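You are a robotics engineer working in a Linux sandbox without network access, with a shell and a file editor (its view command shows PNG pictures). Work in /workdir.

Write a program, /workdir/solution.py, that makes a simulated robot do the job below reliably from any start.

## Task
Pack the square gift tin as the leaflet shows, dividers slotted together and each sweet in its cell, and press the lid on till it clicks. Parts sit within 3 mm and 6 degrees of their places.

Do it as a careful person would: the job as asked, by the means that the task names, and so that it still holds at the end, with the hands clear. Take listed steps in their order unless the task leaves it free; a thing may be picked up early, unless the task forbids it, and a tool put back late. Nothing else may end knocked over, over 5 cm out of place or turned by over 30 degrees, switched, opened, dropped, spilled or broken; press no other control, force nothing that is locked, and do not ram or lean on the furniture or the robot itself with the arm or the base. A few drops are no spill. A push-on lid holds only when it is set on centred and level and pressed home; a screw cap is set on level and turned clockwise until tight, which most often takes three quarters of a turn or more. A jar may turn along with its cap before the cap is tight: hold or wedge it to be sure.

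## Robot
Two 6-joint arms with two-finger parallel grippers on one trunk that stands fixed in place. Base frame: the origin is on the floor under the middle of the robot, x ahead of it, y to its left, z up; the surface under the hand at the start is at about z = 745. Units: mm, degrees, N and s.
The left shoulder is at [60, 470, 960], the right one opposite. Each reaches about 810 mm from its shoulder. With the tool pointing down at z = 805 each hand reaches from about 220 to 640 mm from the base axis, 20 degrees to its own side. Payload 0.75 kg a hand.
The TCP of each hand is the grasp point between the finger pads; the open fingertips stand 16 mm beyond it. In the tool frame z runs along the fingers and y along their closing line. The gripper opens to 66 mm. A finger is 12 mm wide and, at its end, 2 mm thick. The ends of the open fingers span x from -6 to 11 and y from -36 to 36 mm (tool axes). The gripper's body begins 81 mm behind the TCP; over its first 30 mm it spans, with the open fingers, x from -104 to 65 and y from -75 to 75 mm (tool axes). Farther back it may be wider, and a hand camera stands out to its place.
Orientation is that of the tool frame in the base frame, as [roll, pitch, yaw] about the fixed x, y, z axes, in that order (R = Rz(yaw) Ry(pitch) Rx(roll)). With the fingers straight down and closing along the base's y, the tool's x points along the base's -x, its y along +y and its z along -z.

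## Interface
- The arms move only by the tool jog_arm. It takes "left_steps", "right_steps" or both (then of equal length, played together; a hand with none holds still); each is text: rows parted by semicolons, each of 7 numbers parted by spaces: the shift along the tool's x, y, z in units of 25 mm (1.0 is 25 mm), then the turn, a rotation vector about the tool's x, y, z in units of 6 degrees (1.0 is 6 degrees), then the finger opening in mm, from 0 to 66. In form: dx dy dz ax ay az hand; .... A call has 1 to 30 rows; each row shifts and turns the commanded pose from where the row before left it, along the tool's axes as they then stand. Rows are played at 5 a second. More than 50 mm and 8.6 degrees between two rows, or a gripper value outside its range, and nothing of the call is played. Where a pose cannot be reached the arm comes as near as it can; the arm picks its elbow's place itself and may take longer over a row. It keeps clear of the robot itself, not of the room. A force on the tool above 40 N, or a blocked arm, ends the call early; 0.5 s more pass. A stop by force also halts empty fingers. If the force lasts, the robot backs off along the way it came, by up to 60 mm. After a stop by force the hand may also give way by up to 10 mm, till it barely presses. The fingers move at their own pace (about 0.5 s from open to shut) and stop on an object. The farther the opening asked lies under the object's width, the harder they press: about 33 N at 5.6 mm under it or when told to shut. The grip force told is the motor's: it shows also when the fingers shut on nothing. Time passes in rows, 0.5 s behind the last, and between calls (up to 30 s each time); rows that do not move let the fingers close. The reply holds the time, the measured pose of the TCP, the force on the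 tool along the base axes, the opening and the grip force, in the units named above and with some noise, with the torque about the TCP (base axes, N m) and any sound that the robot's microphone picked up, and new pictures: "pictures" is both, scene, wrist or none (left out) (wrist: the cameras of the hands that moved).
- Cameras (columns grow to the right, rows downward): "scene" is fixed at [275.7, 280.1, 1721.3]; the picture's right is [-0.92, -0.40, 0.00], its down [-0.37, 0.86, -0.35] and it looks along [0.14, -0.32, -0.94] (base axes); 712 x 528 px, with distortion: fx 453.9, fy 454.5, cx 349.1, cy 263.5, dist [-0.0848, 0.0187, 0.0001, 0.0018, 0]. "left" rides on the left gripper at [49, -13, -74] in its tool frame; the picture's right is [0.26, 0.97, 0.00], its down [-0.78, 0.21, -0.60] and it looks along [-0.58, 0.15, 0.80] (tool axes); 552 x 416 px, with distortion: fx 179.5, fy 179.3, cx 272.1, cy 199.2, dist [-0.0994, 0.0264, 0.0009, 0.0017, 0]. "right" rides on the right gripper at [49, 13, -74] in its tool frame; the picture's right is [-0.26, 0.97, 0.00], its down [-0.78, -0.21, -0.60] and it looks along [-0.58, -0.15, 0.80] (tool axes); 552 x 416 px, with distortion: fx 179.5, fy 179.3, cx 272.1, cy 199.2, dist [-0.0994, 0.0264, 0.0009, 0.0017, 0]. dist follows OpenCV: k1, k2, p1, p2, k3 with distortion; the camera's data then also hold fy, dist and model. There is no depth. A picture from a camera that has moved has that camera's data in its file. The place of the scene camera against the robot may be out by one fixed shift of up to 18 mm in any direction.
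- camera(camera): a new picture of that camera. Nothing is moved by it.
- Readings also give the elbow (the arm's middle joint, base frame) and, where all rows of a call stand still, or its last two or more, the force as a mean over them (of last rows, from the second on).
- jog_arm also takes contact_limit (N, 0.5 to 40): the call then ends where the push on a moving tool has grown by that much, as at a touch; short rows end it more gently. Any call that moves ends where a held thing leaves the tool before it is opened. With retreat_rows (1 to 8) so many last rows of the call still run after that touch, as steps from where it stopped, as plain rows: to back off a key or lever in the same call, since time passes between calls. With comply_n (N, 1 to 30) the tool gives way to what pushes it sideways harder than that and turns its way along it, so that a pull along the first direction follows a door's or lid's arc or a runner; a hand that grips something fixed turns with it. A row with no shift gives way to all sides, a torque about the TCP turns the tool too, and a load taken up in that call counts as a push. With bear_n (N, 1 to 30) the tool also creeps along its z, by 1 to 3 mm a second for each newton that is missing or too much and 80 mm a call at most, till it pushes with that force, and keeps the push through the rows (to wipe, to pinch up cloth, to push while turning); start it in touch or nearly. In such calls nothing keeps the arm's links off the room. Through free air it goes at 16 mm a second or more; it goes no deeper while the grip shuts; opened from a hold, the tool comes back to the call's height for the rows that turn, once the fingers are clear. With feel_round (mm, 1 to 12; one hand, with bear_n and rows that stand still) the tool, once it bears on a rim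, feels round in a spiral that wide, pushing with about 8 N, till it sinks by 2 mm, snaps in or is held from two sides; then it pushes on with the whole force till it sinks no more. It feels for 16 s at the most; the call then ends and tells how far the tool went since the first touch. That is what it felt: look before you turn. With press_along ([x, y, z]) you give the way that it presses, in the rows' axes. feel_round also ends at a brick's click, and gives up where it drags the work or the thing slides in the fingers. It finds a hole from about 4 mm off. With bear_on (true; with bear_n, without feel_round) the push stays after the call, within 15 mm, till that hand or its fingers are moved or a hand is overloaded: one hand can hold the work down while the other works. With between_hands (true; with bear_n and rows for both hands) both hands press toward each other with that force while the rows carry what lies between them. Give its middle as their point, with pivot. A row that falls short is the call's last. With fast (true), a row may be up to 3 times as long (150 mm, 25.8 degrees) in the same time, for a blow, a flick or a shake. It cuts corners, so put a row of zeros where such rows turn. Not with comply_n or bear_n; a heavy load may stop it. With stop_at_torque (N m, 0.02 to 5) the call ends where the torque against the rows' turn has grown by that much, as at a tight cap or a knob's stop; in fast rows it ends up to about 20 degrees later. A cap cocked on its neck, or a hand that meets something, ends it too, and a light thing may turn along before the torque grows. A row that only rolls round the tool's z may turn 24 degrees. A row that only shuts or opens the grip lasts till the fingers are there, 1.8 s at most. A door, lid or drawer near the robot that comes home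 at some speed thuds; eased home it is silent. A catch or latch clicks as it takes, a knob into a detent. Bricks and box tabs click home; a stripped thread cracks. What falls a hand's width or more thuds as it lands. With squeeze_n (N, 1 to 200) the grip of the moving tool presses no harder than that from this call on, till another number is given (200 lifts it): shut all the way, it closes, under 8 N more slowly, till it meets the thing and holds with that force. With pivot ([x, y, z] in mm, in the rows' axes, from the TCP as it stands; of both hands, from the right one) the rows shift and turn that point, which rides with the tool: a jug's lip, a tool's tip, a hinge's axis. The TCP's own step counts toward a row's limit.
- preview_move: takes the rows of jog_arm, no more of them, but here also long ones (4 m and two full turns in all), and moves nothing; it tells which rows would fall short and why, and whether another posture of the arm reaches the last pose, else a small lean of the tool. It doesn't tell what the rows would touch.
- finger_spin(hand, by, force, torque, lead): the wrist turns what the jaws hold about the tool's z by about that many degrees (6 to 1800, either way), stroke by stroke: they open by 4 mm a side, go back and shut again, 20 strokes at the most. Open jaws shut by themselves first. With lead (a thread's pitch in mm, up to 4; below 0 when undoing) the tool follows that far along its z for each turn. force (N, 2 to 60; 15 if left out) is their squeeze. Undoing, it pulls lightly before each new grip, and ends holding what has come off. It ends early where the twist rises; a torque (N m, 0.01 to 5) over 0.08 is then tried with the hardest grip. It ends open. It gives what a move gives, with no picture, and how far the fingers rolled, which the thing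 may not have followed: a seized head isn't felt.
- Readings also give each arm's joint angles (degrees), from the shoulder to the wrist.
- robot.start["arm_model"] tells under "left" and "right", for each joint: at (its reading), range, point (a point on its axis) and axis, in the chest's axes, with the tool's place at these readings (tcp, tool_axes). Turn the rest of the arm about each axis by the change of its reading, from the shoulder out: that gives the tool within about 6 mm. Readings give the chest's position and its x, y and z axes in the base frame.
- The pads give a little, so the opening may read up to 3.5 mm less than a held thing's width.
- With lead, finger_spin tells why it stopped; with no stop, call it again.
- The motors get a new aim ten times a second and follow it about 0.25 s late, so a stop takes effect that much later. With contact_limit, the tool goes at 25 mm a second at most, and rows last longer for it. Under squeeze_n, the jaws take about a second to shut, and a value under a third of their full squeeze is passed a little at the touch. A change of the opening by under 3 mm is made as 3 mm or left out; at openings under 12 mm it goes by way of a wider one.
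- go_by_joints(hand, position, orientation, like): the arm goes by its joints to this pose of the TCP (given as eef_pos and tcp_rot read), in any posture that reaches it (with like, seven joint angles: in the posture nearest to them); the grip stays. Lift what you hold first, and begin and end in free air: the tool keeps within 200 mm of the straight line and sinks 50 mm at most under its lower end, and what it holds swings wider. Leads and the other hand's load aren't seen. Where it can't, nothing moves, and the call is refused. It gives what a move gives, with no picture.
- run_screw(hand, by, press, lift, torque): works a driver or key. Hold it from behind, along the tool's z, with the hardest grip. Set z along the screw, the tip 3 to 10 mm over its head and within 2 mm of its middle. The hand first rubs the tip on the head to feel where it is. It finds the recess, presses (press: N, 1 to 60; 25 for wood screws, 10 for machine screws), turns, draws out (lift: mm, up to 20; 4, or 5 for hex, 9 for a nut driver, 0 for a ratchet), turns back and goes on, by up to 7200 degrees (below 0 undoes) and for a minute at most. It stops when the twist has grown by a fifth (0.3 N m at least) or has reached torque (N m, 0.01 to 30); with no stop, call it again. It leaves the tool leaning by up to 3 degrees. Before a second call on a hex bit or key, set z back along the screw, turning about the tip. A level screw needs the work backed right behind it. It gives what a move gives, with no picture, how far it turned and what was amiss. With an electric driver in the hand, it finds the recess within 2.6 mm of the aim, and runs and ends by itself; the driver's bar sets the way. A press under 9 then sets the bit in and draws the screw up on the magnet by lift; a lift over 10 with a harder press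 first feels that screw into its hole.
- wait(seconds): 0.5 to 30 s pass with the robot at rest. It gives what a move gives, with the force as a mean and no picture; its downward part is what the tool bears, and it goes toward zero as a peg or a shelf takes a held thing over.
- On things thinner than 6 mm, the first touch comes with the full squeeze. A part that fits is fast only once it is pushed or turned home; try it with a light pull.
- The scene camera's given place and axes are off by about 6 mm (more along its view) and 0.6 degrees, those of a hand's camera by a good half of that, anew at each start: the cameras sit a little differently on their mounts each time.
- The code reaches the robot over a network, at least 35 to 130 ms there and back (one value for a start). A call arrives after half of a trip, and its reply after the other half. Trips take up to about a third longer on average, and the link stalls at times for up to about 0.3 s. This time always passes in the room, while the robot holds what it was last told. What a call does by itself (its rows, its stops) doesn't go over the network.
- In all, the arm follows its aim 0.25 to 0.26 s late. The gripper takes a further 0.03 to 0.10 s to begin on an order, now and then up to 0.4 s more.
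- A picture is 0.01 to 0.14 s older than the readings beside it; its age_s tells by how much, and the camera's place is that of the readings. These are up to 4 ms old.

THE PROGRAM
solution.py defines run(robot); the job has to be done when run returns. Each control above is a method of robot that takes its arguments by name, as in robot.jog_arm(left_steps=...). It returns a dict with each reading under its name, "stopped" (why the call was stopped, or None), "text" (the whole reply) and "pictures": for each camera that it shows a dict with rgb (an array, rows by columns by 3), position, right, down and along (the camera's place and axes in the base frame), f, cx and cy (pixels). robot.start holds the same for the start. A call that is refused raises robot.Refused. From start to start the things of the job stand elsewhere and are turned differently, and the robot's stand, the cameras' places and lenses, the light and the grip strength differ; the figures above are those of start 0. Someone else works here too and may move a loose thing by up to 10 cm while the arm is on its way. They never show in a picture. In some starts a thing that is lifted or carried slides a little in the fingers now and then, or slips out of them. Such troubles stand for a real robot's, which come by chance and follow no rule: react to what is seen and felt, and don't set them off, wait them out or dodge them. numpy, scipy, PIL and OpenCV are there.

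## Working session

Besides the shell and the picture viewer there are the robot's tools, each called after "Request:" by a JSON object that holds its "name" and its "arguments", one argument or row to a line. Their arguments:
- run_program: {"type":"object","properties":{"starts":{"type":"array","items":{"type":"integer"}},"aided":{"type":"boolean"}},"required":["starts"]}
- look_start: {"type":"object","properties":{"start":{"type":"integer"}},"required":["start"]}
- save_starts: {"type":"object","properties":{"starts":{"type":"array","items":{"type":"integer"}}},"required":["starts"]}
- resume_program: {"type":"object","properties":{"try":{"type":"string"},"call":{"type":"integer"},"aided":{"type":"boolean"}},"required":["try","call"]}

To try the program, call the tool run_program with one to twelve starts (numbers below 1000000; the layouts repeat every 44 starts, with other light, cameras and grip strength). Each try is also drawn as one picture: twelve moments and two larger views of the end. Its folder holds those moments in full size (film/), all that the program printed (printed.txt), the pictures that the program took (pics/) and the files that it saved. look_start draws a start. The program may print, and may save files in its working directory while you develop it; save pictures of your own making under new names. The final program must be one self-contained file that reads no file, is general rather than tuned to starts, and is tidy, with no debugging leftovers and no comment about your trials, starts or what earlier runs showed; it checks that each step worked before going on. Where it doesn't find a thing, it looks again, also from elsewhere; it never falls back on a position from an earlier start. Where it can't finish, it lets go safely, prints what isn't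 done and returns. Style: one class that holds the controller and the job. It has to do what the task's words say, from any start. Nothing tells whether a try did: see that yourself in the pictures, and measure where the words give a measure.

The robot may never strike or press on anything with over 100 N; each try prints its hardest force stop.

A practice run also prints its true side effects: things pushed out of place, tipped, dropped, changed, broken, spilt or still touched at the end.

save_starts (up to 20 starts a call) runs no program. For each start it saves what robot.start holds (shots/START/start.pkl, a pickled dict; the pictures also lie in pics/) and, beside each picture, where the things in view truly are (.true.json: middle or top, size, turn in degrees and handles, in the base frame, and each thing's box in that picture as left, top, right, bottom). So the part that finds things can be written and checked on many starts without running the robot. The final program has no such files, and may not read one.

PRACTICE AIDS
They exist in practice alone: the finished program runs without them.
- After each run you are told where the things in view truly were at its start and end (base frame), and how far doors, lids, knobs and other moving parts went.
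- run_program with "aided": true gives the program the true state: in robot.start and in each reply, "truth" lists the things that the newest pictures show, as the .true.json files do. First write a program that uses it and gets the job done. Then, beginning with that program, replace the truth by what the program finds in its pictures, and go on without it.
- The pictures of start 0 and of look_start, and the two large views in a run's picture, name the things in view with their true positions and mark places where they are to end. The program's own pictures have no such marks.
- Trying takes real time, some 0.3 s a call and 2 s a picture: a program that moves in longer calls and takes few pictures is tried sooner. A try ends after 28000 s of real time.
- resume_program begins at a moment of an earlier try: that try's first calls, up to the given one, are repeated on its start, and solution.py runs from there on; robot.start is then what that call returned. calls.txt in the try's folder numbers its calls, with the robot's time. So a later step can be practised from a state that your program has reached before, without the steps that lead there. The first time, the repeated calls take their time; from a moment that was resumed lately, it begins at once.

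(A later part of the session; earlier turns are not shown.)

```bash
cd /workdir && cat src/e_see.py src/f_hand.py
```

```text
    # --------------------------------------------------------------------- finding the things

    def park(self, side):
        pose = shift(360, SIGN[side] * 430, 1000) @ pointing_down(-SIGN[side] * 30, 5)
        if np.linalg.norm((self.tool(side) - pose)[:3, 3]) > 30:
            self.travel(side, pose)

    def look_around(self, side, spots):
        """Pictures of one spot (x, y, distance) after another."""
        for spot in spots:
            pose = lookout(side, *spot)
            if pose is not None:
                self.park(OTHER[side])
                self.travel(side, pose)
                yield self.look(side)

    def contents(self, tin, kinds=tuple(SIZE)):
        """What is in the tin, as solids."""
        return [placed(body(kind, 1.5), tin @ place) for kind, place in self.packed if kind in kinds]

    def carried(self):
        return [placed(body(arm.load, 2), self.tool(side) @ arm.hold) for side, arm in self.arms.items() if arm.load]

    def spot_tin(self, view):
        """Measures the tin in a picture that shows most of it: where it was last, or anywhere else."""
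        def guesses():
            if self.tin is not None:
                yield self.tin
            for _, pose in find("tin", view, (280, 740, -300, 300), 2, self.carried()):
                yield pose if self.tin is None else turned_like(pose, self.tin, 90)

        for guess in guesses():
            seen = fit("tin", guess, [view], (8, 8, 6, 2.5, 2.5, 3), 14, self.contents(guess) + self.carried())
            if seen.count > 90 and seen.share > 0.74:
                return seen
        return None

    def find_tin(self, side):
        near = [] if self.tin is None else [(*self.tin[:2, 3], 330)]
        spots = near + [(470, 0, 400), (470, 120, 380), (470, -120, 380), (590, 0, 380), (380, 0, 340)]
        overview = [self.look("scene")] if self.tin is None else []
        for view in itertools.chain(overview, self.look_around(side, spots)):
            seen = self.spot_tin(view)
            if seen:
                self.tin, self.tin_lost = level(seen.pose @ shift(z=TIN_TOP), TABLE), False
                return
        raise RuntimeError("the tin is not to be seen")

    def learn(self, view, seen, stay):
        """Adds a sighting of the tin, or of the fingers if there is no stay, to the calibration."""
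        doubt = np.diag(np.repeat((0.1, 0.3) if stay is None else (0.35, 0.12), 3)) ** 2
        weight = np.linalg.cholesky(inverse(inverse(seen.information + 1e-4 * np.eye(6)) + doubt)).T
        self.sightings.append(SimpleNamespace(side=view.side, joints=view.joints, pose=seen.pose, stay=stay,
                                              weight=weight, from_camera=inverse(view.pose) @ seen.pose))
        self.model = explain(self.sightings, {side: arm.given_mount for side, arm in self.arms.items()})
        self.tin = self.model.tin.get(stay, self.tin)
        for side, arm in self.arms.items():
            arm.offset, arm.mount = self.model.offset[side], self.model.mount[side]

    def find_fingers(self, side):
        """Finds how the camera sits on the hand, from the fingers in its picture."""
        self.set_fingers(side, SHOWN_GAP)
        for view in self.look_around(side, [(x, SIGN[side] * y, 330) for x, y in ((440, 300), (480, 200), (400, 100))]):
            view.hands = []
            seen = fit("fingers", view.tool, [view], (3.5, 3.5, 3.5, 0.4, 0.4, 0.4), 20)
            if seen.share > 0.8:
                self.learn(view, seen, None)
                return
        raise RuntimeError(f"the {side} camera does not show its fingers")

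    def sight_tin(self, side, count):
        """Sights the tin from so many sides; gives the evidence that its x axis runs from guide to guide."""
        arm, evidence = self.arms[side], []
        self.park(OTHER[side])
        self.set_fingers(side, 0)
        good = viewpoints(side, arm.camera, arm.mount, [("tin", self.tin, (3, 3, 3, 2, 2, 2), [], [])])
        known = [seen.joints for seen in self.sightings if seen.side == side and seen.stay == self.stay]
        for pose in varied(side, good[:len(good) // 3 + 1], count + 4, known):
            self.travel(side, pose)
            view = self.look(side)
            seen = self.spot_tin(view)
            if seen:
                self.learn(view, seen, self.stay)
                evidence.append(guide_evidence(view, seen.pose) - guide_evidence(view, seen.pose @ turn("z", 90)))
                if len(evidence) == count:
                    return sum(evidence)
        raise RuntimeError(f"the {side} camera cannot measure the tin")

    def calibrate(self):
        """Has both cameras sight the tin, which must stay put meanwhile; lays its x axis from guide to guide."""
        self.sightings = [seen for seen in self.sightings if seen.stay != self.stay]
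        self.tin_lost = True
        evidence = sum(self.sight_tin(side, count) for side, count in ((RIGHT, 3), (LEFT, 6), (RIGHT, 3)))
        if sum(seen.stay == self.stay for seen in self.model.used) < 10:
            raise RuntimeError("the sightings of the tin disagree")
        self.stay, self.tin_lost = self.stay + 1, False
        if evidence < 0:
            self.tin = self.tin @ turn("z", 90)

    def surroundings(self, kind, pose):
        """The solids that may hide a thing at this pose, and those that look like it."""
        solids = [placed(wall, self.tin) for wall in TIN_WALLS]
        solids += self.contents(self.tin, [other for other in SIZE if other != kind])
        alike = self.contents(self.tin, [kind])
        if kind == "card":
            alike += [placed(body(kind, 1.5), thing.pose) for thing in self.stock(kind)
                      if not overlaps(kind, pose, thing.pose[:3, 3])]
            if apart(pose, self.tin) > 120 and pose[2, 3] < TABLE + FOOT[kind] + 4:
                solids.append(placed(RACK, pose))
        return solids, alike

    def measure(self, kind, guess, views, spread, radius, share=0.45):
        """A thing's pose near the guess, or None if no such share of its edges bears it out."""
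        solids, alike = self.surroundings(kind, guess)
        fits = [fit(kind, guess, views, spread, radius, solids, alike)]
        if kind == "card" and spread[0] > 3:
            along = lengthwise(views, fits[0].pose, alike)
            if abs(along) > 6:
                fits.insert(0, fit(kind, fits[0].pose @ shift(along), views, spread, radius, solids, alike))
        if kind == "fudge":
            across = np.take(spread, (1, 0, 2, 4, 3, 5))
            fits.append(fit(kind, guess @ turn("z", 90), views, across, radius, solids, alike))
        seen = max(fits, key=lambda result: result.count * result.share)
        count, share = (50, share + 0.15) if kind == "lid" else (12, share)
        return seen if seen.count >= count and seen.share > share else None

    def take_stock(self, side, wanted, spots):
        """Looks from one spot after another until it has found the wanted number of each kind of thing."""
        self.forget(*wanted)
        self.set_fingers(side, 0)
        tin = [placed(body("tin", 4), self.tin)]
        for view in self.look_around(side, spots):
            x, y, _ = carry(view.tool, (0, 0, view.tool[2, 3] - TABLE))
            span = view.pose[2, 3] - TABLE
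            area = (max(self.edge + 10, x - span), min(860, x + span), y - span, y + span)
            for kind, count in wanted.items():
                for score, guess in find(kind, view, area, count + 1, tin):
                    seen = self.measure(kind, guess, [view], (8 if kind == "card" else 3, 3, 1, 0.3, 0.3, 4), 7)
                    if not seen:
                        continue
                    same = [t for t in self.loose if t.kind == kind and overlaps(kind, t.pose, seen.pose[:3, 3])]
                    if all(score * seen.share > thing.merit for thing in same):
                        self.loose = [thing for thing in self.loose if not any(thing is old for old in same)]
                        notched = notches(view, seen.pose) if kind == "card" else 0.0
                        self.loose.append(loose_thing(kind, level(seen.pose), score * seen.share, notched))
            self.loose.sort(key=lambda thing: -thing.merit)
            if all(sum(thing.merit > LOOKS[kind][1] for thing in self.stock(kind)) >= count
                   for kind, count in wanted.items()):
                break
        self.loose = [thing for kind in SIZE for thing in self.stock(kind)[:wanted.get(kind)]]

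    def stock(self, kind):
        return [thing for thing in self.loose if thing.kind == kind]

    def forget(self, *kinds):
        """Has the things of these kinds looked for anew."""
        self.loose = [thing for thing in self.loose if thing.kind not in kinds]

    def measure_tin(self, views):
        """Measures the tin near its last place; gives the pictures, each placed so that it agrees with the tin."""
        solids = self.contents(self.tin) + self.carried()
        seen = views and fit("tin", level(self.tin, TABLE), views, (4, 4, 0.4, 0.15, 0.15, 2), 15, solids)
        if not seen or seen.count < 16 or seen.share < 0.62:
            self.tin_lost = True
            raise RuntimeError("the tin is not where it was")
        self.tin = seen.pose
        for view in views if len(views) > 1 else []:
            alone = fit("tin", self.tin, [view], (0.7, 0.7, 0.5, 0.2, 0.2, 0.2), 4, solids)
            view.pose = self.tin @ inverse(alone.pose) @ view.pose
        return views

    def look_at_tin(self, *cameras):
        return self.measure_tin([self.look(camera) for camera in cameras])

    def look_into_tin(self, side):
        """Pictures of the tin from over each crossing of the dividers."""
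        self.set_fingers(side, 48)
        spots = [(x, y, 210) for x, y, _ in carry(self.tin, corners((-SLOT, SLOT, -SLOT, SLOT, 0)))]
        return self.measure_tin(list(self.look_around(side, spots)))

    def confirm(self, side, thing):
        """Measures a loose thing from close by."""
        if thing.kind == "tin":
            self.look_at_tin(side)
            thing.pose = self.tin
            return
        view = self.look(side)
        seen = self.measure(thing.kind, thing.pose, [view], (4, 4, 0.5, 0.2, 0.2, 3), 14)
        if not seen:
            self.forget(thing.kind)
            raise RuntimeError(f"the {thing.kind} is not where it was")
        thing.pose, thing.inspected = level(seen.pose), True
        if thing.kind == "card":
            thing.notched = max(thing.notched, notches(view, seen.pose))

    def follow(self, side, spread, *watcher):
        """Measures the tin, unless the lid hides it, and how the held thing sits in the fingers; gives its pose."""
        arm, cameras = self.arms[side], (side, *watcher)
        self.check_hold(side)
        views = [self.look(camera) for camera in cameras] if arm.load == "lid" else self.look_at_tin(*cameras)
        guess = views[0].tool @ arm.hold
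        seen = (self.measure(arm.load, guess, views, spread, 14)
                or self.measure(arm.load, guess, views, np.multiply(spread, 2.5), 36)
                or self.measure(arm.load, guess, views, spread, 14, share=0.28))
        if not seen:
            raise RuntimeError(f"the {arm.load} does not show in the fingers")
        pose = turned_like(seen.pose, guess, PERIOD[arm.load])
        arm.hold = inverse(views[0].tool) @ pose
        return pose

    # ------------------------------------------------------------------------------- handling

    def holds(self, side):
        """Whether the fingers still stand as wide as their load."""
        arm = self.arms[side]
        if arm.load and not max(0.4, HOLDS[arm.load].width - 9) < self.gap(side) < HOLDS[arm.load].width + 7:
            self.forget(arm.load)
            arm.load = None
        return bool(arm.load)

    def check_hold(self, side):
        kind = self.arms[side].load
        if not self.holds(side):
            raise RuntimeError(f"the {kind} is not in the fingers")

    def hover(self, way, thing):
        """Takes the open hand over a thing and looks at it."""
        height = cover(thing.kind) + (55 if thing.kind == "card" else 36)
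        self.park(OTHER[way.side])
        self.set_fingers(way.side, 48)
        self.travel(way.side, within_reach(way.side, shift(z=height) @ thing.pose @ way.take @ way.grip))
        self.confirm(way.side, thing)

    def pick(self, way, thing):
        """Grips a thing, looking at it again on the way down."""
        side, arm, kind, planned = way.side, self.arms[way.side], thing.kind, thing.pose

        def source():
            return turned_like(thing.pose, planned, PERIOD[kind]) @ way.take

        self.hover(way, thing)
        self.set_fingers(side, HOLDS[kind].width + (6 if in_cell(kind, thing.pose, self.tin) else 16))
        self.settle(side, shift(z=cover(kind) + 7) @ source() @ way.grip, 1.5)
        self.confirm(side, thing)
        self.settle(side, source() @ way.grip, 1.0, 10)
        self.loose = [other for other in self.loose if other is not thing]
        arm.load, arm.source = kind, source()
        self.set_fingers(side, 0)
        arm.hold = inverse(way.grip)        # the fingers centre and straighten what they shut on
        arm.hold[::2, 3] = (inverse(self.tool(side)) @ arm.source)[::2, 3]
        self.check_hold(side)

    def holding(self, side, pose, height=0.0):
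        """The tool pose that puts the held thing so high above this pose in the tin."""
        return within_reach(side, self.tin @ shift(z=height) @ pose @ inverse(self.arms[side].hold), 14)

    def lift(self, side):
        """Raises the fingertips, and what they hold, over the tin's rim."""
        arm, here = self.arms[side], self.tool(side)
        rise = HOVER - ((here @ arm.hold)[2, 3] if arm.load else carry(here, TIP)[2])
        if rise > 4:
            self.move(side, within_reach(side, shift(z=rise) @ here), 10)

    def bring(self, side, target):
        """Lifts the held thing and carries it over its place in the tin, first drawing it back from the leaflet."""
        self.lift(side)
        self.check_hold(side)
        over = self.holding(side, target, HOVER - TABLE - target[2, 3])
        if self.tool(side)[0, 3] > over[0, 3] + 150:
            self.move(side, shift(-110) @ self.tool(side))
        self.move(side, over, 24, straight=False)

    def release(self, side, more):
        """Opens the fingers by so much and draws them up."""
        self.set_fingers(side, self.gap(side) + more)
        self.arms[side].load = None
        self.lift(side)

    def watch(self, way, kind, doubt, heights):
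        """Takes the free hand to where its camera sees a thing at these heights over its place in the tin."""
        side, arm = OTHER[way.side], self.arms[OTHER[way.side]]
        target, things = self.tin @ way.stop @ way.put, []
        for height in heights:
            pose = shift(z=height) @ target
            solids, alike = self.surroundings(kind, pose)
            things.append((kind, pose, doubt, solids + gripper(pose @ way.grip, HOLDS[kind].width), alike))
        things.append(("tin", self.tin, (3, 3, 0.3, 0.1, 0.1, 2),
                       gripper(things[0][1] @ way.grip, HOLDS[kind].width) + [placed(body(kind), things[0][1])], []))
        x, y, z = SIZE[kind]
        other = np.r_[carry(way.grip, HAND), corners((-x / 2, x / 2, -y / 2, y / 2, z))]
        swept = [carry(level(target, z) @ turn("y", tilt), other) for z in (target[2, 3], HOVER) for tilt in (-5, 5)]
        poses = viewpoints(side, arm.camera, arm.mount, things, np.concatenate(swept))
        self.set_fingers(side, 0)
        self.travel(side, poses[0])

    def offset(self, kind, place, pose):
        """The twist by which a thing is off its place in the tin."""
        return untwist(inverse(self.tin @ place) @ turned_like(pose, self.tin @ place, PERIOD[kind]))

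    def enter_card(self, way):
        """Gets a divider past the rim. It is barely shorter than the tin is wide, so one end goes in
        first and keeps pushing the wall while the other end follows."""
        side, watcher, target = way.side, OTHER[way.side], way.stop @ way.put
        end = -1 if way.grip[0, 2] >= 0 else 1

        def tilted(room, depth, tilt):
            corner = shift(end * (TIN_IN - room), 0, TIN_TOP - TIN_FLOOR - depth) @ turn("y", end * tilt)
            return self.holding(side, target @ corner @ shift(-end * SIZE["card"][0] / 2))

        self.bring(side, target @ shift(-7 * end))
        self.follow(side, (5, 0.4, 2.5, 0.1, 4, 0.3), watcher)
        self.settle(side, tilted(8, 9, 7), 2, 8)
        before = self.tin @ target
        for room in (-2.5, -5.5, -8.5):
            self.move(side, tilted(room, 8, 5), 3, learn=0)
            self.look_at_tin(side)
            if end * (inverse(before) @ self.tin @ target)[0, 3] > 1.2:
                break
        pose = self.follow(side, (2, 0.3, 2, 0.1, 3, 0.3), watcher)
        self.arms[side].hold = self.arms[side].hold @ shift(-(inverse(self.tin @ target) @ pose)[0, 3])
        self.move(side, tilted(-4.5, 13, 1), 2, learn=0)

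    def slot_card(self, way):
        """Lowers a divider into the guides, or into the slots of those that it crosses."""
        side, watcher, target = way.side, OTHER[way.side], way.stop @ way.put

        def off():
            error = self.offset("card", target, self.follow(side, (0.3, 0.3, 2, 0.1, 3, 0.3), watcher))
            self.arms[side].hold = self.arms[side].hold @ shift(-error[0])      # the walls centre it
            return error

        self.watch(way, "card", (4, 0.05, 2, 0.05, 4, 0.05), (50, 0))
        self.enter_card(way)
        push = 4
        for _ in range(8):
            error = off()
            if np.all(np.abs(error[1:]) < (2.5, 2.2, 5, 3, 1.5)):
                self.move(side, shift(z=-2) @ self.tool(side), learn=0)
                self.release(side, 12)
                return
            if TIN_FLOOR + error[2] + TIN_IN * abs(math.radians(error[4])) > TIN_TOP - 3:
                raise RuntimeError("the divider hangs on the rim")
            if error[2] > 23:
                self.settle(side, self.holding(side, target, 34), 0.9, 4)
                off()
                self.move(side, self.holding(side, target, 17), 3, learn=0)
            else:
                self.move(side, self.holding(side, target, -push), 3, learn=0)
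                push = min(push + 6, 22)
        raise RuntimeError("the divider has not gone home")

    def set_sweet(self, way):
        side, target = way.side, way.stop @ way.put
        self.park(OTHER[side])
        self.bring(side, target)
        self.follow(side, (3, 1, 2.5, 1.5, 3, 3))
        self.settle(side, self.holding(side, target, 42 - target[2, 3]), 2.5, 10)
        self.follow(side, (2, 1, 1.5, 1.5, 2, 3))
        self.settle(side, self.holding(side, target, 5), 2, 8)
        self.settle(side, self.holding(side, target, 0.8), 0.9, 3)
        self.release(side, LET_GO)

    def lay_lid(self, way):
        """Lays the lid over the rim, and anew toward any side that stays up; gives the tool's pose there.

        The lid hides the tin from the hand that holds it, so the other looks whether the tin has moved.
        """
        side, target, spread, known = way.side, way.stop @ way.put, (3, 3, 4, 3, 3, 3), self.tin
        self.watch(way, "lid", spread, (30,))
        self.look_at_tin(OTHER[side])
        self.tin, self.tin_lost = level(known if apart(known, self.tin) < 5 else self.tin, TABLE), True
        self.bring(side, target)
        self.follow(side, spread)
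        nudge = np.zeros(2)
        for _ in range(6):
            self.settle(side, shift(*nudge) @ self.holding(side, target, 21), 2)
            self.follow(side, spread)
            seat = shift(*nudge) @ self.holding(side, target)
            self.settle(side, shift(z=17) @ seat, 0.8)
            self.move(side, shift(z=-2) @ seat, 3, learn=0)
            lid = self.follow(side, spread)
            if tilt_of(lid) < 1.6 and lid[2, 3] < TABLE + LID_HOME + 5:
                return seat
            nudge += np.clip(-45 * lid[:2, 2], -2.5, 2.5)
        raise RuntimeError("the lid does not go over the rim")

    def set_lid(self, way):
        """Sets the lid on centred and level, and presses harder and harder until it clicks."""
        side, self.heard = way.side, ""
        seat = self.lay_lid(way)
        inward = turn("z", bearing(side, seat[:3, 3]))
        for depth in (18, 26, 34, 44, 54):
            self.move(side, shift(*carry(inward, (-0.35 * depth, 0, -depth))) @ seat, 3, learn=0)
            if "snap" in self.heard or "click" in self.heard:
                self.move(side, self.tool(side), learn=0)
                self.release(side, 20)
                return
        raise RuntimeError("the lid does not click")

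    def put_back(self, side):
        """Sets what the hand holds down where it came from."""
        source = inverse(self.tin) @ self.arms[side].source
        self.park(OTHER[side])
        self.bring(side, source)
        self.settle(side, self.holding(side, source, 10), 0.8)
        self.move(side, self.holding(side, source), 3, learn=0)
        self.release(side, 10)
```

```bash
cd /workdir && cat src/g_job.py src/y_run.py src/z_dev.py; cat ev.py; cat lg.sh tr.sh rs.sh
```

```text
    # -------------------------------------------------------------------------------- the job

    def free_hands(self):
        return [side for side in (RIGHT, LEFT) if not self.arms[side].load]

    def recover(self, trouble):
        """Gets the hands clear after something went wrong, and finds the tin again."""
        self.reply = self.robot.wait(seconds=1)
        for side, arm in self.arms.items():
            if (not self.holds(side) or arm.load == "tin") and carry(self.tool(side), TIP)[2] < HOVER - 10:
                self.release(side, 4)
            self.lift(side)
        if self.tin_lost:
            self.find_tin(self.free_hands()[0])

    def persist(self, step, *arguments):
        """Does a step, and does it anew where something goes wrong."""
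        trouble = None
        for _ in range(7):
            try:
                if trouble:
                    self.recover(trouble)
                return step(*arguments)
            except (RuntimeError, self.robot.Refused) as error:
                trouble = error
        raise trouble

    def first_look(self):
        for side in self.arms:
            self.park(side)
        self.find_tin(RIGHT)
        for side in self.arms:
            self.find_fingers(side)

    def survey(self):
        """Finds the things round the tin, and the table's edge."""
        self.take_stock(RIGHT, {"fudge": 4, "blondie": 2}, SURVEY[RIGHT])
        self.take_stock(LEFT, {"card": 4, "lid": 1}, SURVEY[LEFT])
        self.edge = np.r_[self.obstacles(), border(self.tin, 186, 186)][:, 0].min()
        for view in self.look_around(LEFT, [(self.edge - 20, 0, 330)]):
            self.edge = table_edge(view, self.edge)

    def obstacles(self):
        points = [np.zeros((0, 3))] + [border(lid.pose, 194, 194) for lid in self.stock("lid")]
        points += [border(card.pose, 182, 24) for card in self.stock("card")]
        sweets = [thing.pose[:2, 3] for kind in ("fudge", "blondie") for thing in self.stock(kind)]
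        if sweets:
            middle, size, angle = cv2.minAreaRect(np.float32(sweets))
            self.tray = shift(*middle, TABLE) @ turn("z", angle)
            points.append(border(self.tray, size[0] + 82, size[1] + 82))
        return np.concatenate(points)

    def draw_tin(self):
        """Slides the tin by its wall to the spot where it is packed, which is chosen the first time."""
        if self.spot is None:
            spots = itertools.islice(tin_spots(self.tin, self.obstacles(), self.edge), 20)
        else:
            spots = [turned_like(self.spot, self.tin, 90)]
        for spot in spots:
            if apart(spot, self.tin) > (12 if self.spot is None else 25) or abs(yaw_of(inverse(spot) @ self.tin)) > 10:
                way = min((plan(side, "tin", self.tin, spot, self.tin) for side in self.free_hands()),
                          key=lambda way: way.cost)
                if way.cost == math.inf:
                    continue
                self.pick(way, loose_thing("tin", self.tin))
                self.move(way.side, self.holding(way.side, inverse(self.tin) @ spot @ way.put), 8)
                self.tin = spot
                self.release(way.side, 12)
            self.spot = spot
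            return

    def fetch(self, kind, place):
        """Picks up the next thing of a kind: dividers with their slots up first, then what lies in the tin."""
        def way_for(thing):
            return route(kind, thing.pose, place, self.tin, [cell for step, cell in self.to_do() if step == "snowball"])

        def rank(thing):
            return -thing.notched, not in_cell(kind, thing.pose, self.tin), -apart(thing.pose, shift(*shoulder(RIGHT)))

        if not self.stock(kind):
            self.search(kind)
        if kind == "lid":
            self.look_into_tin(LEFT)
        for thing in self.stock(kind):
            if kind in ("card", "fudge") and not thing.inspected:       # slots and pecans show only from close by
                way = way_for(thing)
                if way.cost < math.inf:
                    self.hover(way, thing)
        for thing in sorted(self.stock(kind), key=rank):
            self.way = way_for(thing)
            if self.way.cost < math.inf and (thing.notched > 0.15 or len(self.packed) >= 2):
                self.pick(self.way, thing)
                return
        self.forget(kind)
        raise RuntimeError(f"no fitting {kind} is within reach")

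    def search(self, kind):
        """Looks for the things of a kind that are not packed yet: in the tin's free cells, then on the table."""
        side, found = RIGHT if kind in SWEETS else LEFT, []
        spots = SURVEY[side]
        if kind in SWEETS and self.tray is not None:
            spots = [(self.tray[0, 3] + x, self.tray[1, 3], 220) for x in (60, -30, 130)] + spots
        if kind in SWEETS:
            views = self.look_into_tin(side)
            for _, place in self.to_do()[:-1]:
                seen = self.measure(kind, self.tin @ place, views, (7, 7, 0.3, 0.3, 0.3, 20), 24)
                if seen and seen.share > 0.6 and not any(overlaps(kind, pose, seen.pose[:3, 3]) for pose in found):
                    found.append(seen.pose)
        missing = sum(step == kind for step, _ in self.to_do()) - len(found)
        if missing > 0:
            self.take_stock(side, {kind: missing}, spots)
        self.loose += [loose_thing(kind, pose) for pose in found]

    def judge(self, kind, place, pose, within):
        """Counts a sweet as packed if it sits so near its place, else as loose."""
        off = self.offset(kind, place, pose)
        if math.hypot(*off[:2]) < within and (kind == "snowball" or abs(off[5]) < 2 * within):
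            self.packed.append((kind, place))
        else:
            self.loose.append(loose_thing(kind, pose))

    def to_do(self):
        return [(kind, place) for kind, place in STEPS if not any(np.allclose(place, done) for _, done in self.packed)]

    def pack(self, kind, place):
        """Takes a thing to its place, and anew until it is seen to sit there."""
        count = len(self.packed)
        for attempt in range(6):
            self.draw_tin()
            if len(self.free_hands()) == 2:
                self.fetch(kind, place)
            way = self.way
            if kind in SWEETS:
                self.set_sweet(way)
                guess = self.tin @ way.stop @ turn("z", yaw_of(way.put @ inverse(way.take)))
                seen = self.measure(kind, guess, self.look_at_tin(way.side), (3, 3, 0.3, 0.3, 0.3, 4), 14)
                if not seen:
                    self.forget(kind)
                    raise RuntimeError(f"the {kind} is not in its cell")
                self.judge(kind, place, seen.pose, (1.3 if kind == "blondie" else 1.7) + 0.2 * attempt)
            else:
                (self.slot_card if kind == "card" else self.set_lid)(way)
                self.packed.append((kind, place))
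            if len(self.packed) > count:
                return
        raise RuntimeError(f"the {kind} does not come to sit in its place")

    def review(self, within):
        """Looks whether the sweets still sit so near their places, before the lid hides them."""
        views = self.look_into_tin(RIGHT)
        for kind, place in STEPS[5:-1]:
            self.packed = [entry for entry in self.packed if not np.allclose(entry[1], place)]
            seen = self.measure(kind, self.tin @ place, views, (3, 3, 0.3, 0.3, 0.3, 4), 14)
            self.judge(kind, place, seen.pose if seen else self.tin @ place, within)

    def fill(self, steps):
        """Does what is left of these steps of the leaflet, the places farthest from the tray first."""
        for kind, places in steps:
            for place in sorted(places, key=lambda place: -np.linalg.norm((self.tin @ place)[:3, 3] - shoulder(RIGHT))):
                if any(place is left for _, left in self.to_do()):
                    self.persist(self.pack, kind, place)

    def withdraw(self):
        """Lets go of anything still held and takes both hands clear."""
        self.tin_lost = False
        for side in self.arms:
            if self.holds(side):
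                self.put_back(side)
        for side in self.arms:
            self.park(side)

    def finish(self):
        for within in (2.1, 2.3, 2.6):
            if len(self.to_do()) > 1:
                self.fill(LEAFLET[:-1])
                self.persist(self.review, within)
        self.fill(LEAFLET)

    def run(self):
        try:
            for step in (self.first_look, self.calibrate, self.survey, self.draw_tin, self.calibrate):
                self.persist(step)
            self.finish()
            print("The tin is packed and its lid has clicked.")
        except (RuntimeError, self.robot.Refused) as trouble:
            print(f"Not done: {', '.join(kind for kind, _ in self.to_do())} ({trouble}).")
        try:
            self.persist(self.withdraw)
        except (RuntimeError, self.robot.Refused) as trouble:
            print(f"The hands are not clear ({trouble}).")


def run(robot):
    TinPacker(robot).run()


# ---- dev harness
import pickle, time, traceback, os
np.set_printoptions(suppress=True, linewidth=200, precision=2)
LOG = open("log.txt", "w")
def log(*a):
    print(*a, file=LOG, flush=True)
class Spy:
    def __init__(s, r): s.r = r; s.start = r.start; s.Refused = r.Refused; s.n = 0; s.truth = r.start.get("truth")
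    def __getattr__(s, name):
        def f(**k):
            s.n += 1
            r = getattr(s.r, name)(**k)
            if r.get("truth"): s.truth = r["truth"]
            extra = {a: b for a, b in r.items() if a not in s.start and a != "truth" and name != "camera" and "mean" not in a and "allow a turn" not in a}
            if extra or r.get("stopped"): log("   #%d" % s.n, name, str(extra)[:300], r.get("stopped") or "")
            return r
        return f
class Dev(TinPacker):
    views = []
    def look(s, camera):
        v = super().look(camera)
        d = dict(vars(v)); d["rgb"] = v.rgb.astype(np.uint8); d["truth"] = s.robot.truth; d["call"] = s.robot.n
        d["tag"] = "/".join(f.name for f in traceback.extract_stack()[-4:-1]); d["gap"] = s.gap(camera) if v.side else 0; d["fits"] = v.fits = []
        v.number = len(s.views); s.views.append(d); return v
    plays = []
    def play(s, side, aims, **k):
        q0 = joints_for(side, s.read(side)); a0 = joints_for(side, s.arms[side].aim); t0 = s.reply["time"]
        super().play(side, aims, **k)
        s.plays.append(dict(n=s.robot.n, side=side, q0=q0, a0=a0, aims=np.array([joints_for(side, a) for a in aims]), q1=joints_for(side, s.read(side)), load=s.arms[side].load, F=s.reply[side + "_wrist_force"], T=s.reply[side + "_wrist_torque"], dt=s.reply["time"] - t0))
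    def move(s, side, pose, *a, **k):
        super().move(side, pose, *a, **k)
        log("      #%d move" % s.robot.n, side[0], carry(pose, TIP).round(1), "miss", s.miss(side).round(1), "trim", s.arms[side].trim, "F", s.reply[side + "_wrist_force"], "gap", s.gap(side))
    def set_fingers(s, side, *a, **k):
        super().set_fingers(side, *a, **k); log("      #%d fingers" % s.robot.n, side[0], a, k, s.gap(side), s.reply[side + "_grip_force"])
    def learn(s, view, seen, stay):
        super().learn(view, seen, stay); a = s.arms[view.side]
        log("   learn", view.side, "stay", stay, "out", len(s.sightings) - len(s.model.used), a.offset, untwist(inverse(a.given_mount) @ a.mount))
    def sight_tin(s, *a):
        r = super().sight_tin(*a); log("  calibrated", a, "guides %.1f" % r, s.tin[:3, 3], "%.1f" % yaw_of(s.tin)); return r
    def take_stock(s, *a):
        super().take_stock(*a); log("  stock", [(t.kind, t.pose[:2, 3].round().tolist(), round(yaw_of(t.pose)), round(float(t.merit), 2)) for t in s.loose if t.kind in a[1]])
    def draw_tin(s):
        t = s.tin; super().draw_tin()
        if t is not s.tin: log("  drew tin", t[:2, 3], "%.1f" % yaw_of(t), "->", s.tin[:2, 3], "%.1f" % yaw_of(s.tin), "edge", s.edge)
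    def snap(s, tag):
        n = s.robot.n + getattr(s, "base", 0); log("SNAP", n, tag, "t %.0f" % s.reply["time"])
        pickle.dump({k: v for k, v in vars(s).items() if k not in ("robot", "reply")}, open("snap%d.pkl" % n, "wb"))
    def restore(s, run, n):
        vars(s).update(pickle.load(open("/workdir/runs/%s/snap%d.pkl" % (run, n), "rb"))); s.base = n
    def pack(s, kind, place):
        s.snap((kind, place[:3, 3])); super().pack(kind, place)
    def recover(s, trouble):
        log("TROUBLE", trouble); print("#%d" % s.robot.n, str(trouble).replace("; the commanded pose is now the measured one", "")); super().recover(trouble)
    def follow(s, side, *a):
        p = super().follow(side, *a); r = inverse(s.tin) @ p
        log("   follow", s.arms[side].load, "in tin", r[:3, 3], Rotation.from_matrix(r[:3, :3]).as_euler("xyz", degrees=True), "tip", carry(inverse(s.arms[side].hold), TIP)); return p
    def offset(s, kind, place, pose):
        r = super().offset(kind, place, pose); log("  OFFSET", kind, place[:3, 3], r); return r
    def pick(s, r, thing):
        kind, pose = thing.kind, thing.pose
        log("  PICK", r.side, kind, pose[:2, 3].round(), getattr(r, "stop", pose)[:2, 3].round(), "cost %.1f lean %.0f roll %.0f %.0f" % (r.cost, -np.degrees(np.arcsin(r.grip[2, 0])), np.degrees(np.arcsin(r.take[2, 1])), np.degrees(np.arcsin(r.put[2, 1]))), "yaw %.0f turn %.0f" % (yaw_of(pose @ r.take), yaw_of(r.put @ inverse(r.take))), "notch %.2f" % thing.notched)
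        super().pick(r, thing)
_fit = fit
def fit(kind, guess, views, *a, **k):
    r = _fit(kind, guess, views, *a, **k)
    log("    fit", kind, [v.number for v in views], "at", r.pose[:3, 3].round(1), "%.1f" % yaw_of(r.pose), "d", untwist(inverse(guess) @ r.pose).round(1), "n %d %.2f" % (r.count, r.share))
    for v in views: v.fits.append((kind, inverse(v.pose) @ r.pose, inverse(v.pose) @ guess))
    return r
def run(robot):
    t = time.time(); job = Dev(Spy(robot))
    try: main(job)
    except Exception: traceback.print_exc(); log(traceback.format_exc())
    finally:
        pickle.dump(job.views, open("views.pkl", "wb")); pickle.dump(job.plays, open("plays.pkl", "wb"))
        print("calls", job.robot.n, "sim %.0f real %.0f" % (job.reply["time"], time.time() - t))
def main(job): job.run()
from vt import *
exec(open('src/c_plan.py').read()); exec(open('src/d_ctl.py').read().split('class ')[0])
import glob
for r in sorted(glob.glob('runs/%s*/views.pkl'%sys.argv[1]),key=lambda r:int(r.split('start')[1].split('/')[0])):
    V=pickle.load(open(r,'rb')); res={}
    for v in V:
        if not v['truth']: continue
        T=truths(v['truth'])
        if 'tin' not in T: continue
        tin=T['tin'][0]
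        for t in v['truth']:
            k=[b for a,b in NM.items() if a in t['name'] and 'holder' not in t['name']]
            if not k or k[0]=='tin': continue
            k=k[0]; p=inverse(tin)@shift(*t['centre'][:2],t['foot_top_z'][0])@turn('z',t['yaw'])
            for i,(kk,pl) in enumerate(STEPS):
                if kk==k and np.linalg.norm((p-pl)[:3,3])<8: res[i]=(np.linalg.norm((p-pl)[:3,3]),0 if k=='snowball' else abs(wrap(yaw_of(p)-yaw_of(pl),180 if k in('fudge','card') else 90)),t['tilt'])
    print(r.split('/')[1],' '.join('%s%.1f%s%s'%(STEPS[i][0][0],d,'/%d'%a if a>1 else '','t%d'%t if t else '') for i,(d,a,t) in sorted(res.items())))
#!/bin/bash
# compact log
grep -v -E "fit tin|learn " /workdir/runs/$1/log.txt | sed -E 's/ trim \[[^]]*\]//; s/  +/ /g; s/\[ /[/g; s/ \]/]/g'
#!/bin/bash
# tr.sh RUN before [count]: lines before troubles
/workdir/lg.sh $1 | grep -v -E "^ #[0-9]+ (move|fingers)" | grep -m ${3:-99} -B $2 TROUBLE | cut -c1-190
#!/bin/bash
# rs.sh RUN N [code]
cd /workdir; printf 'def main(j):\n    j.restore("%s", %s)\n    %s\n' $1 $2 "${3:-j.fill()}" > exp/resume.py; ./build.sh dev exp/resume.py
```

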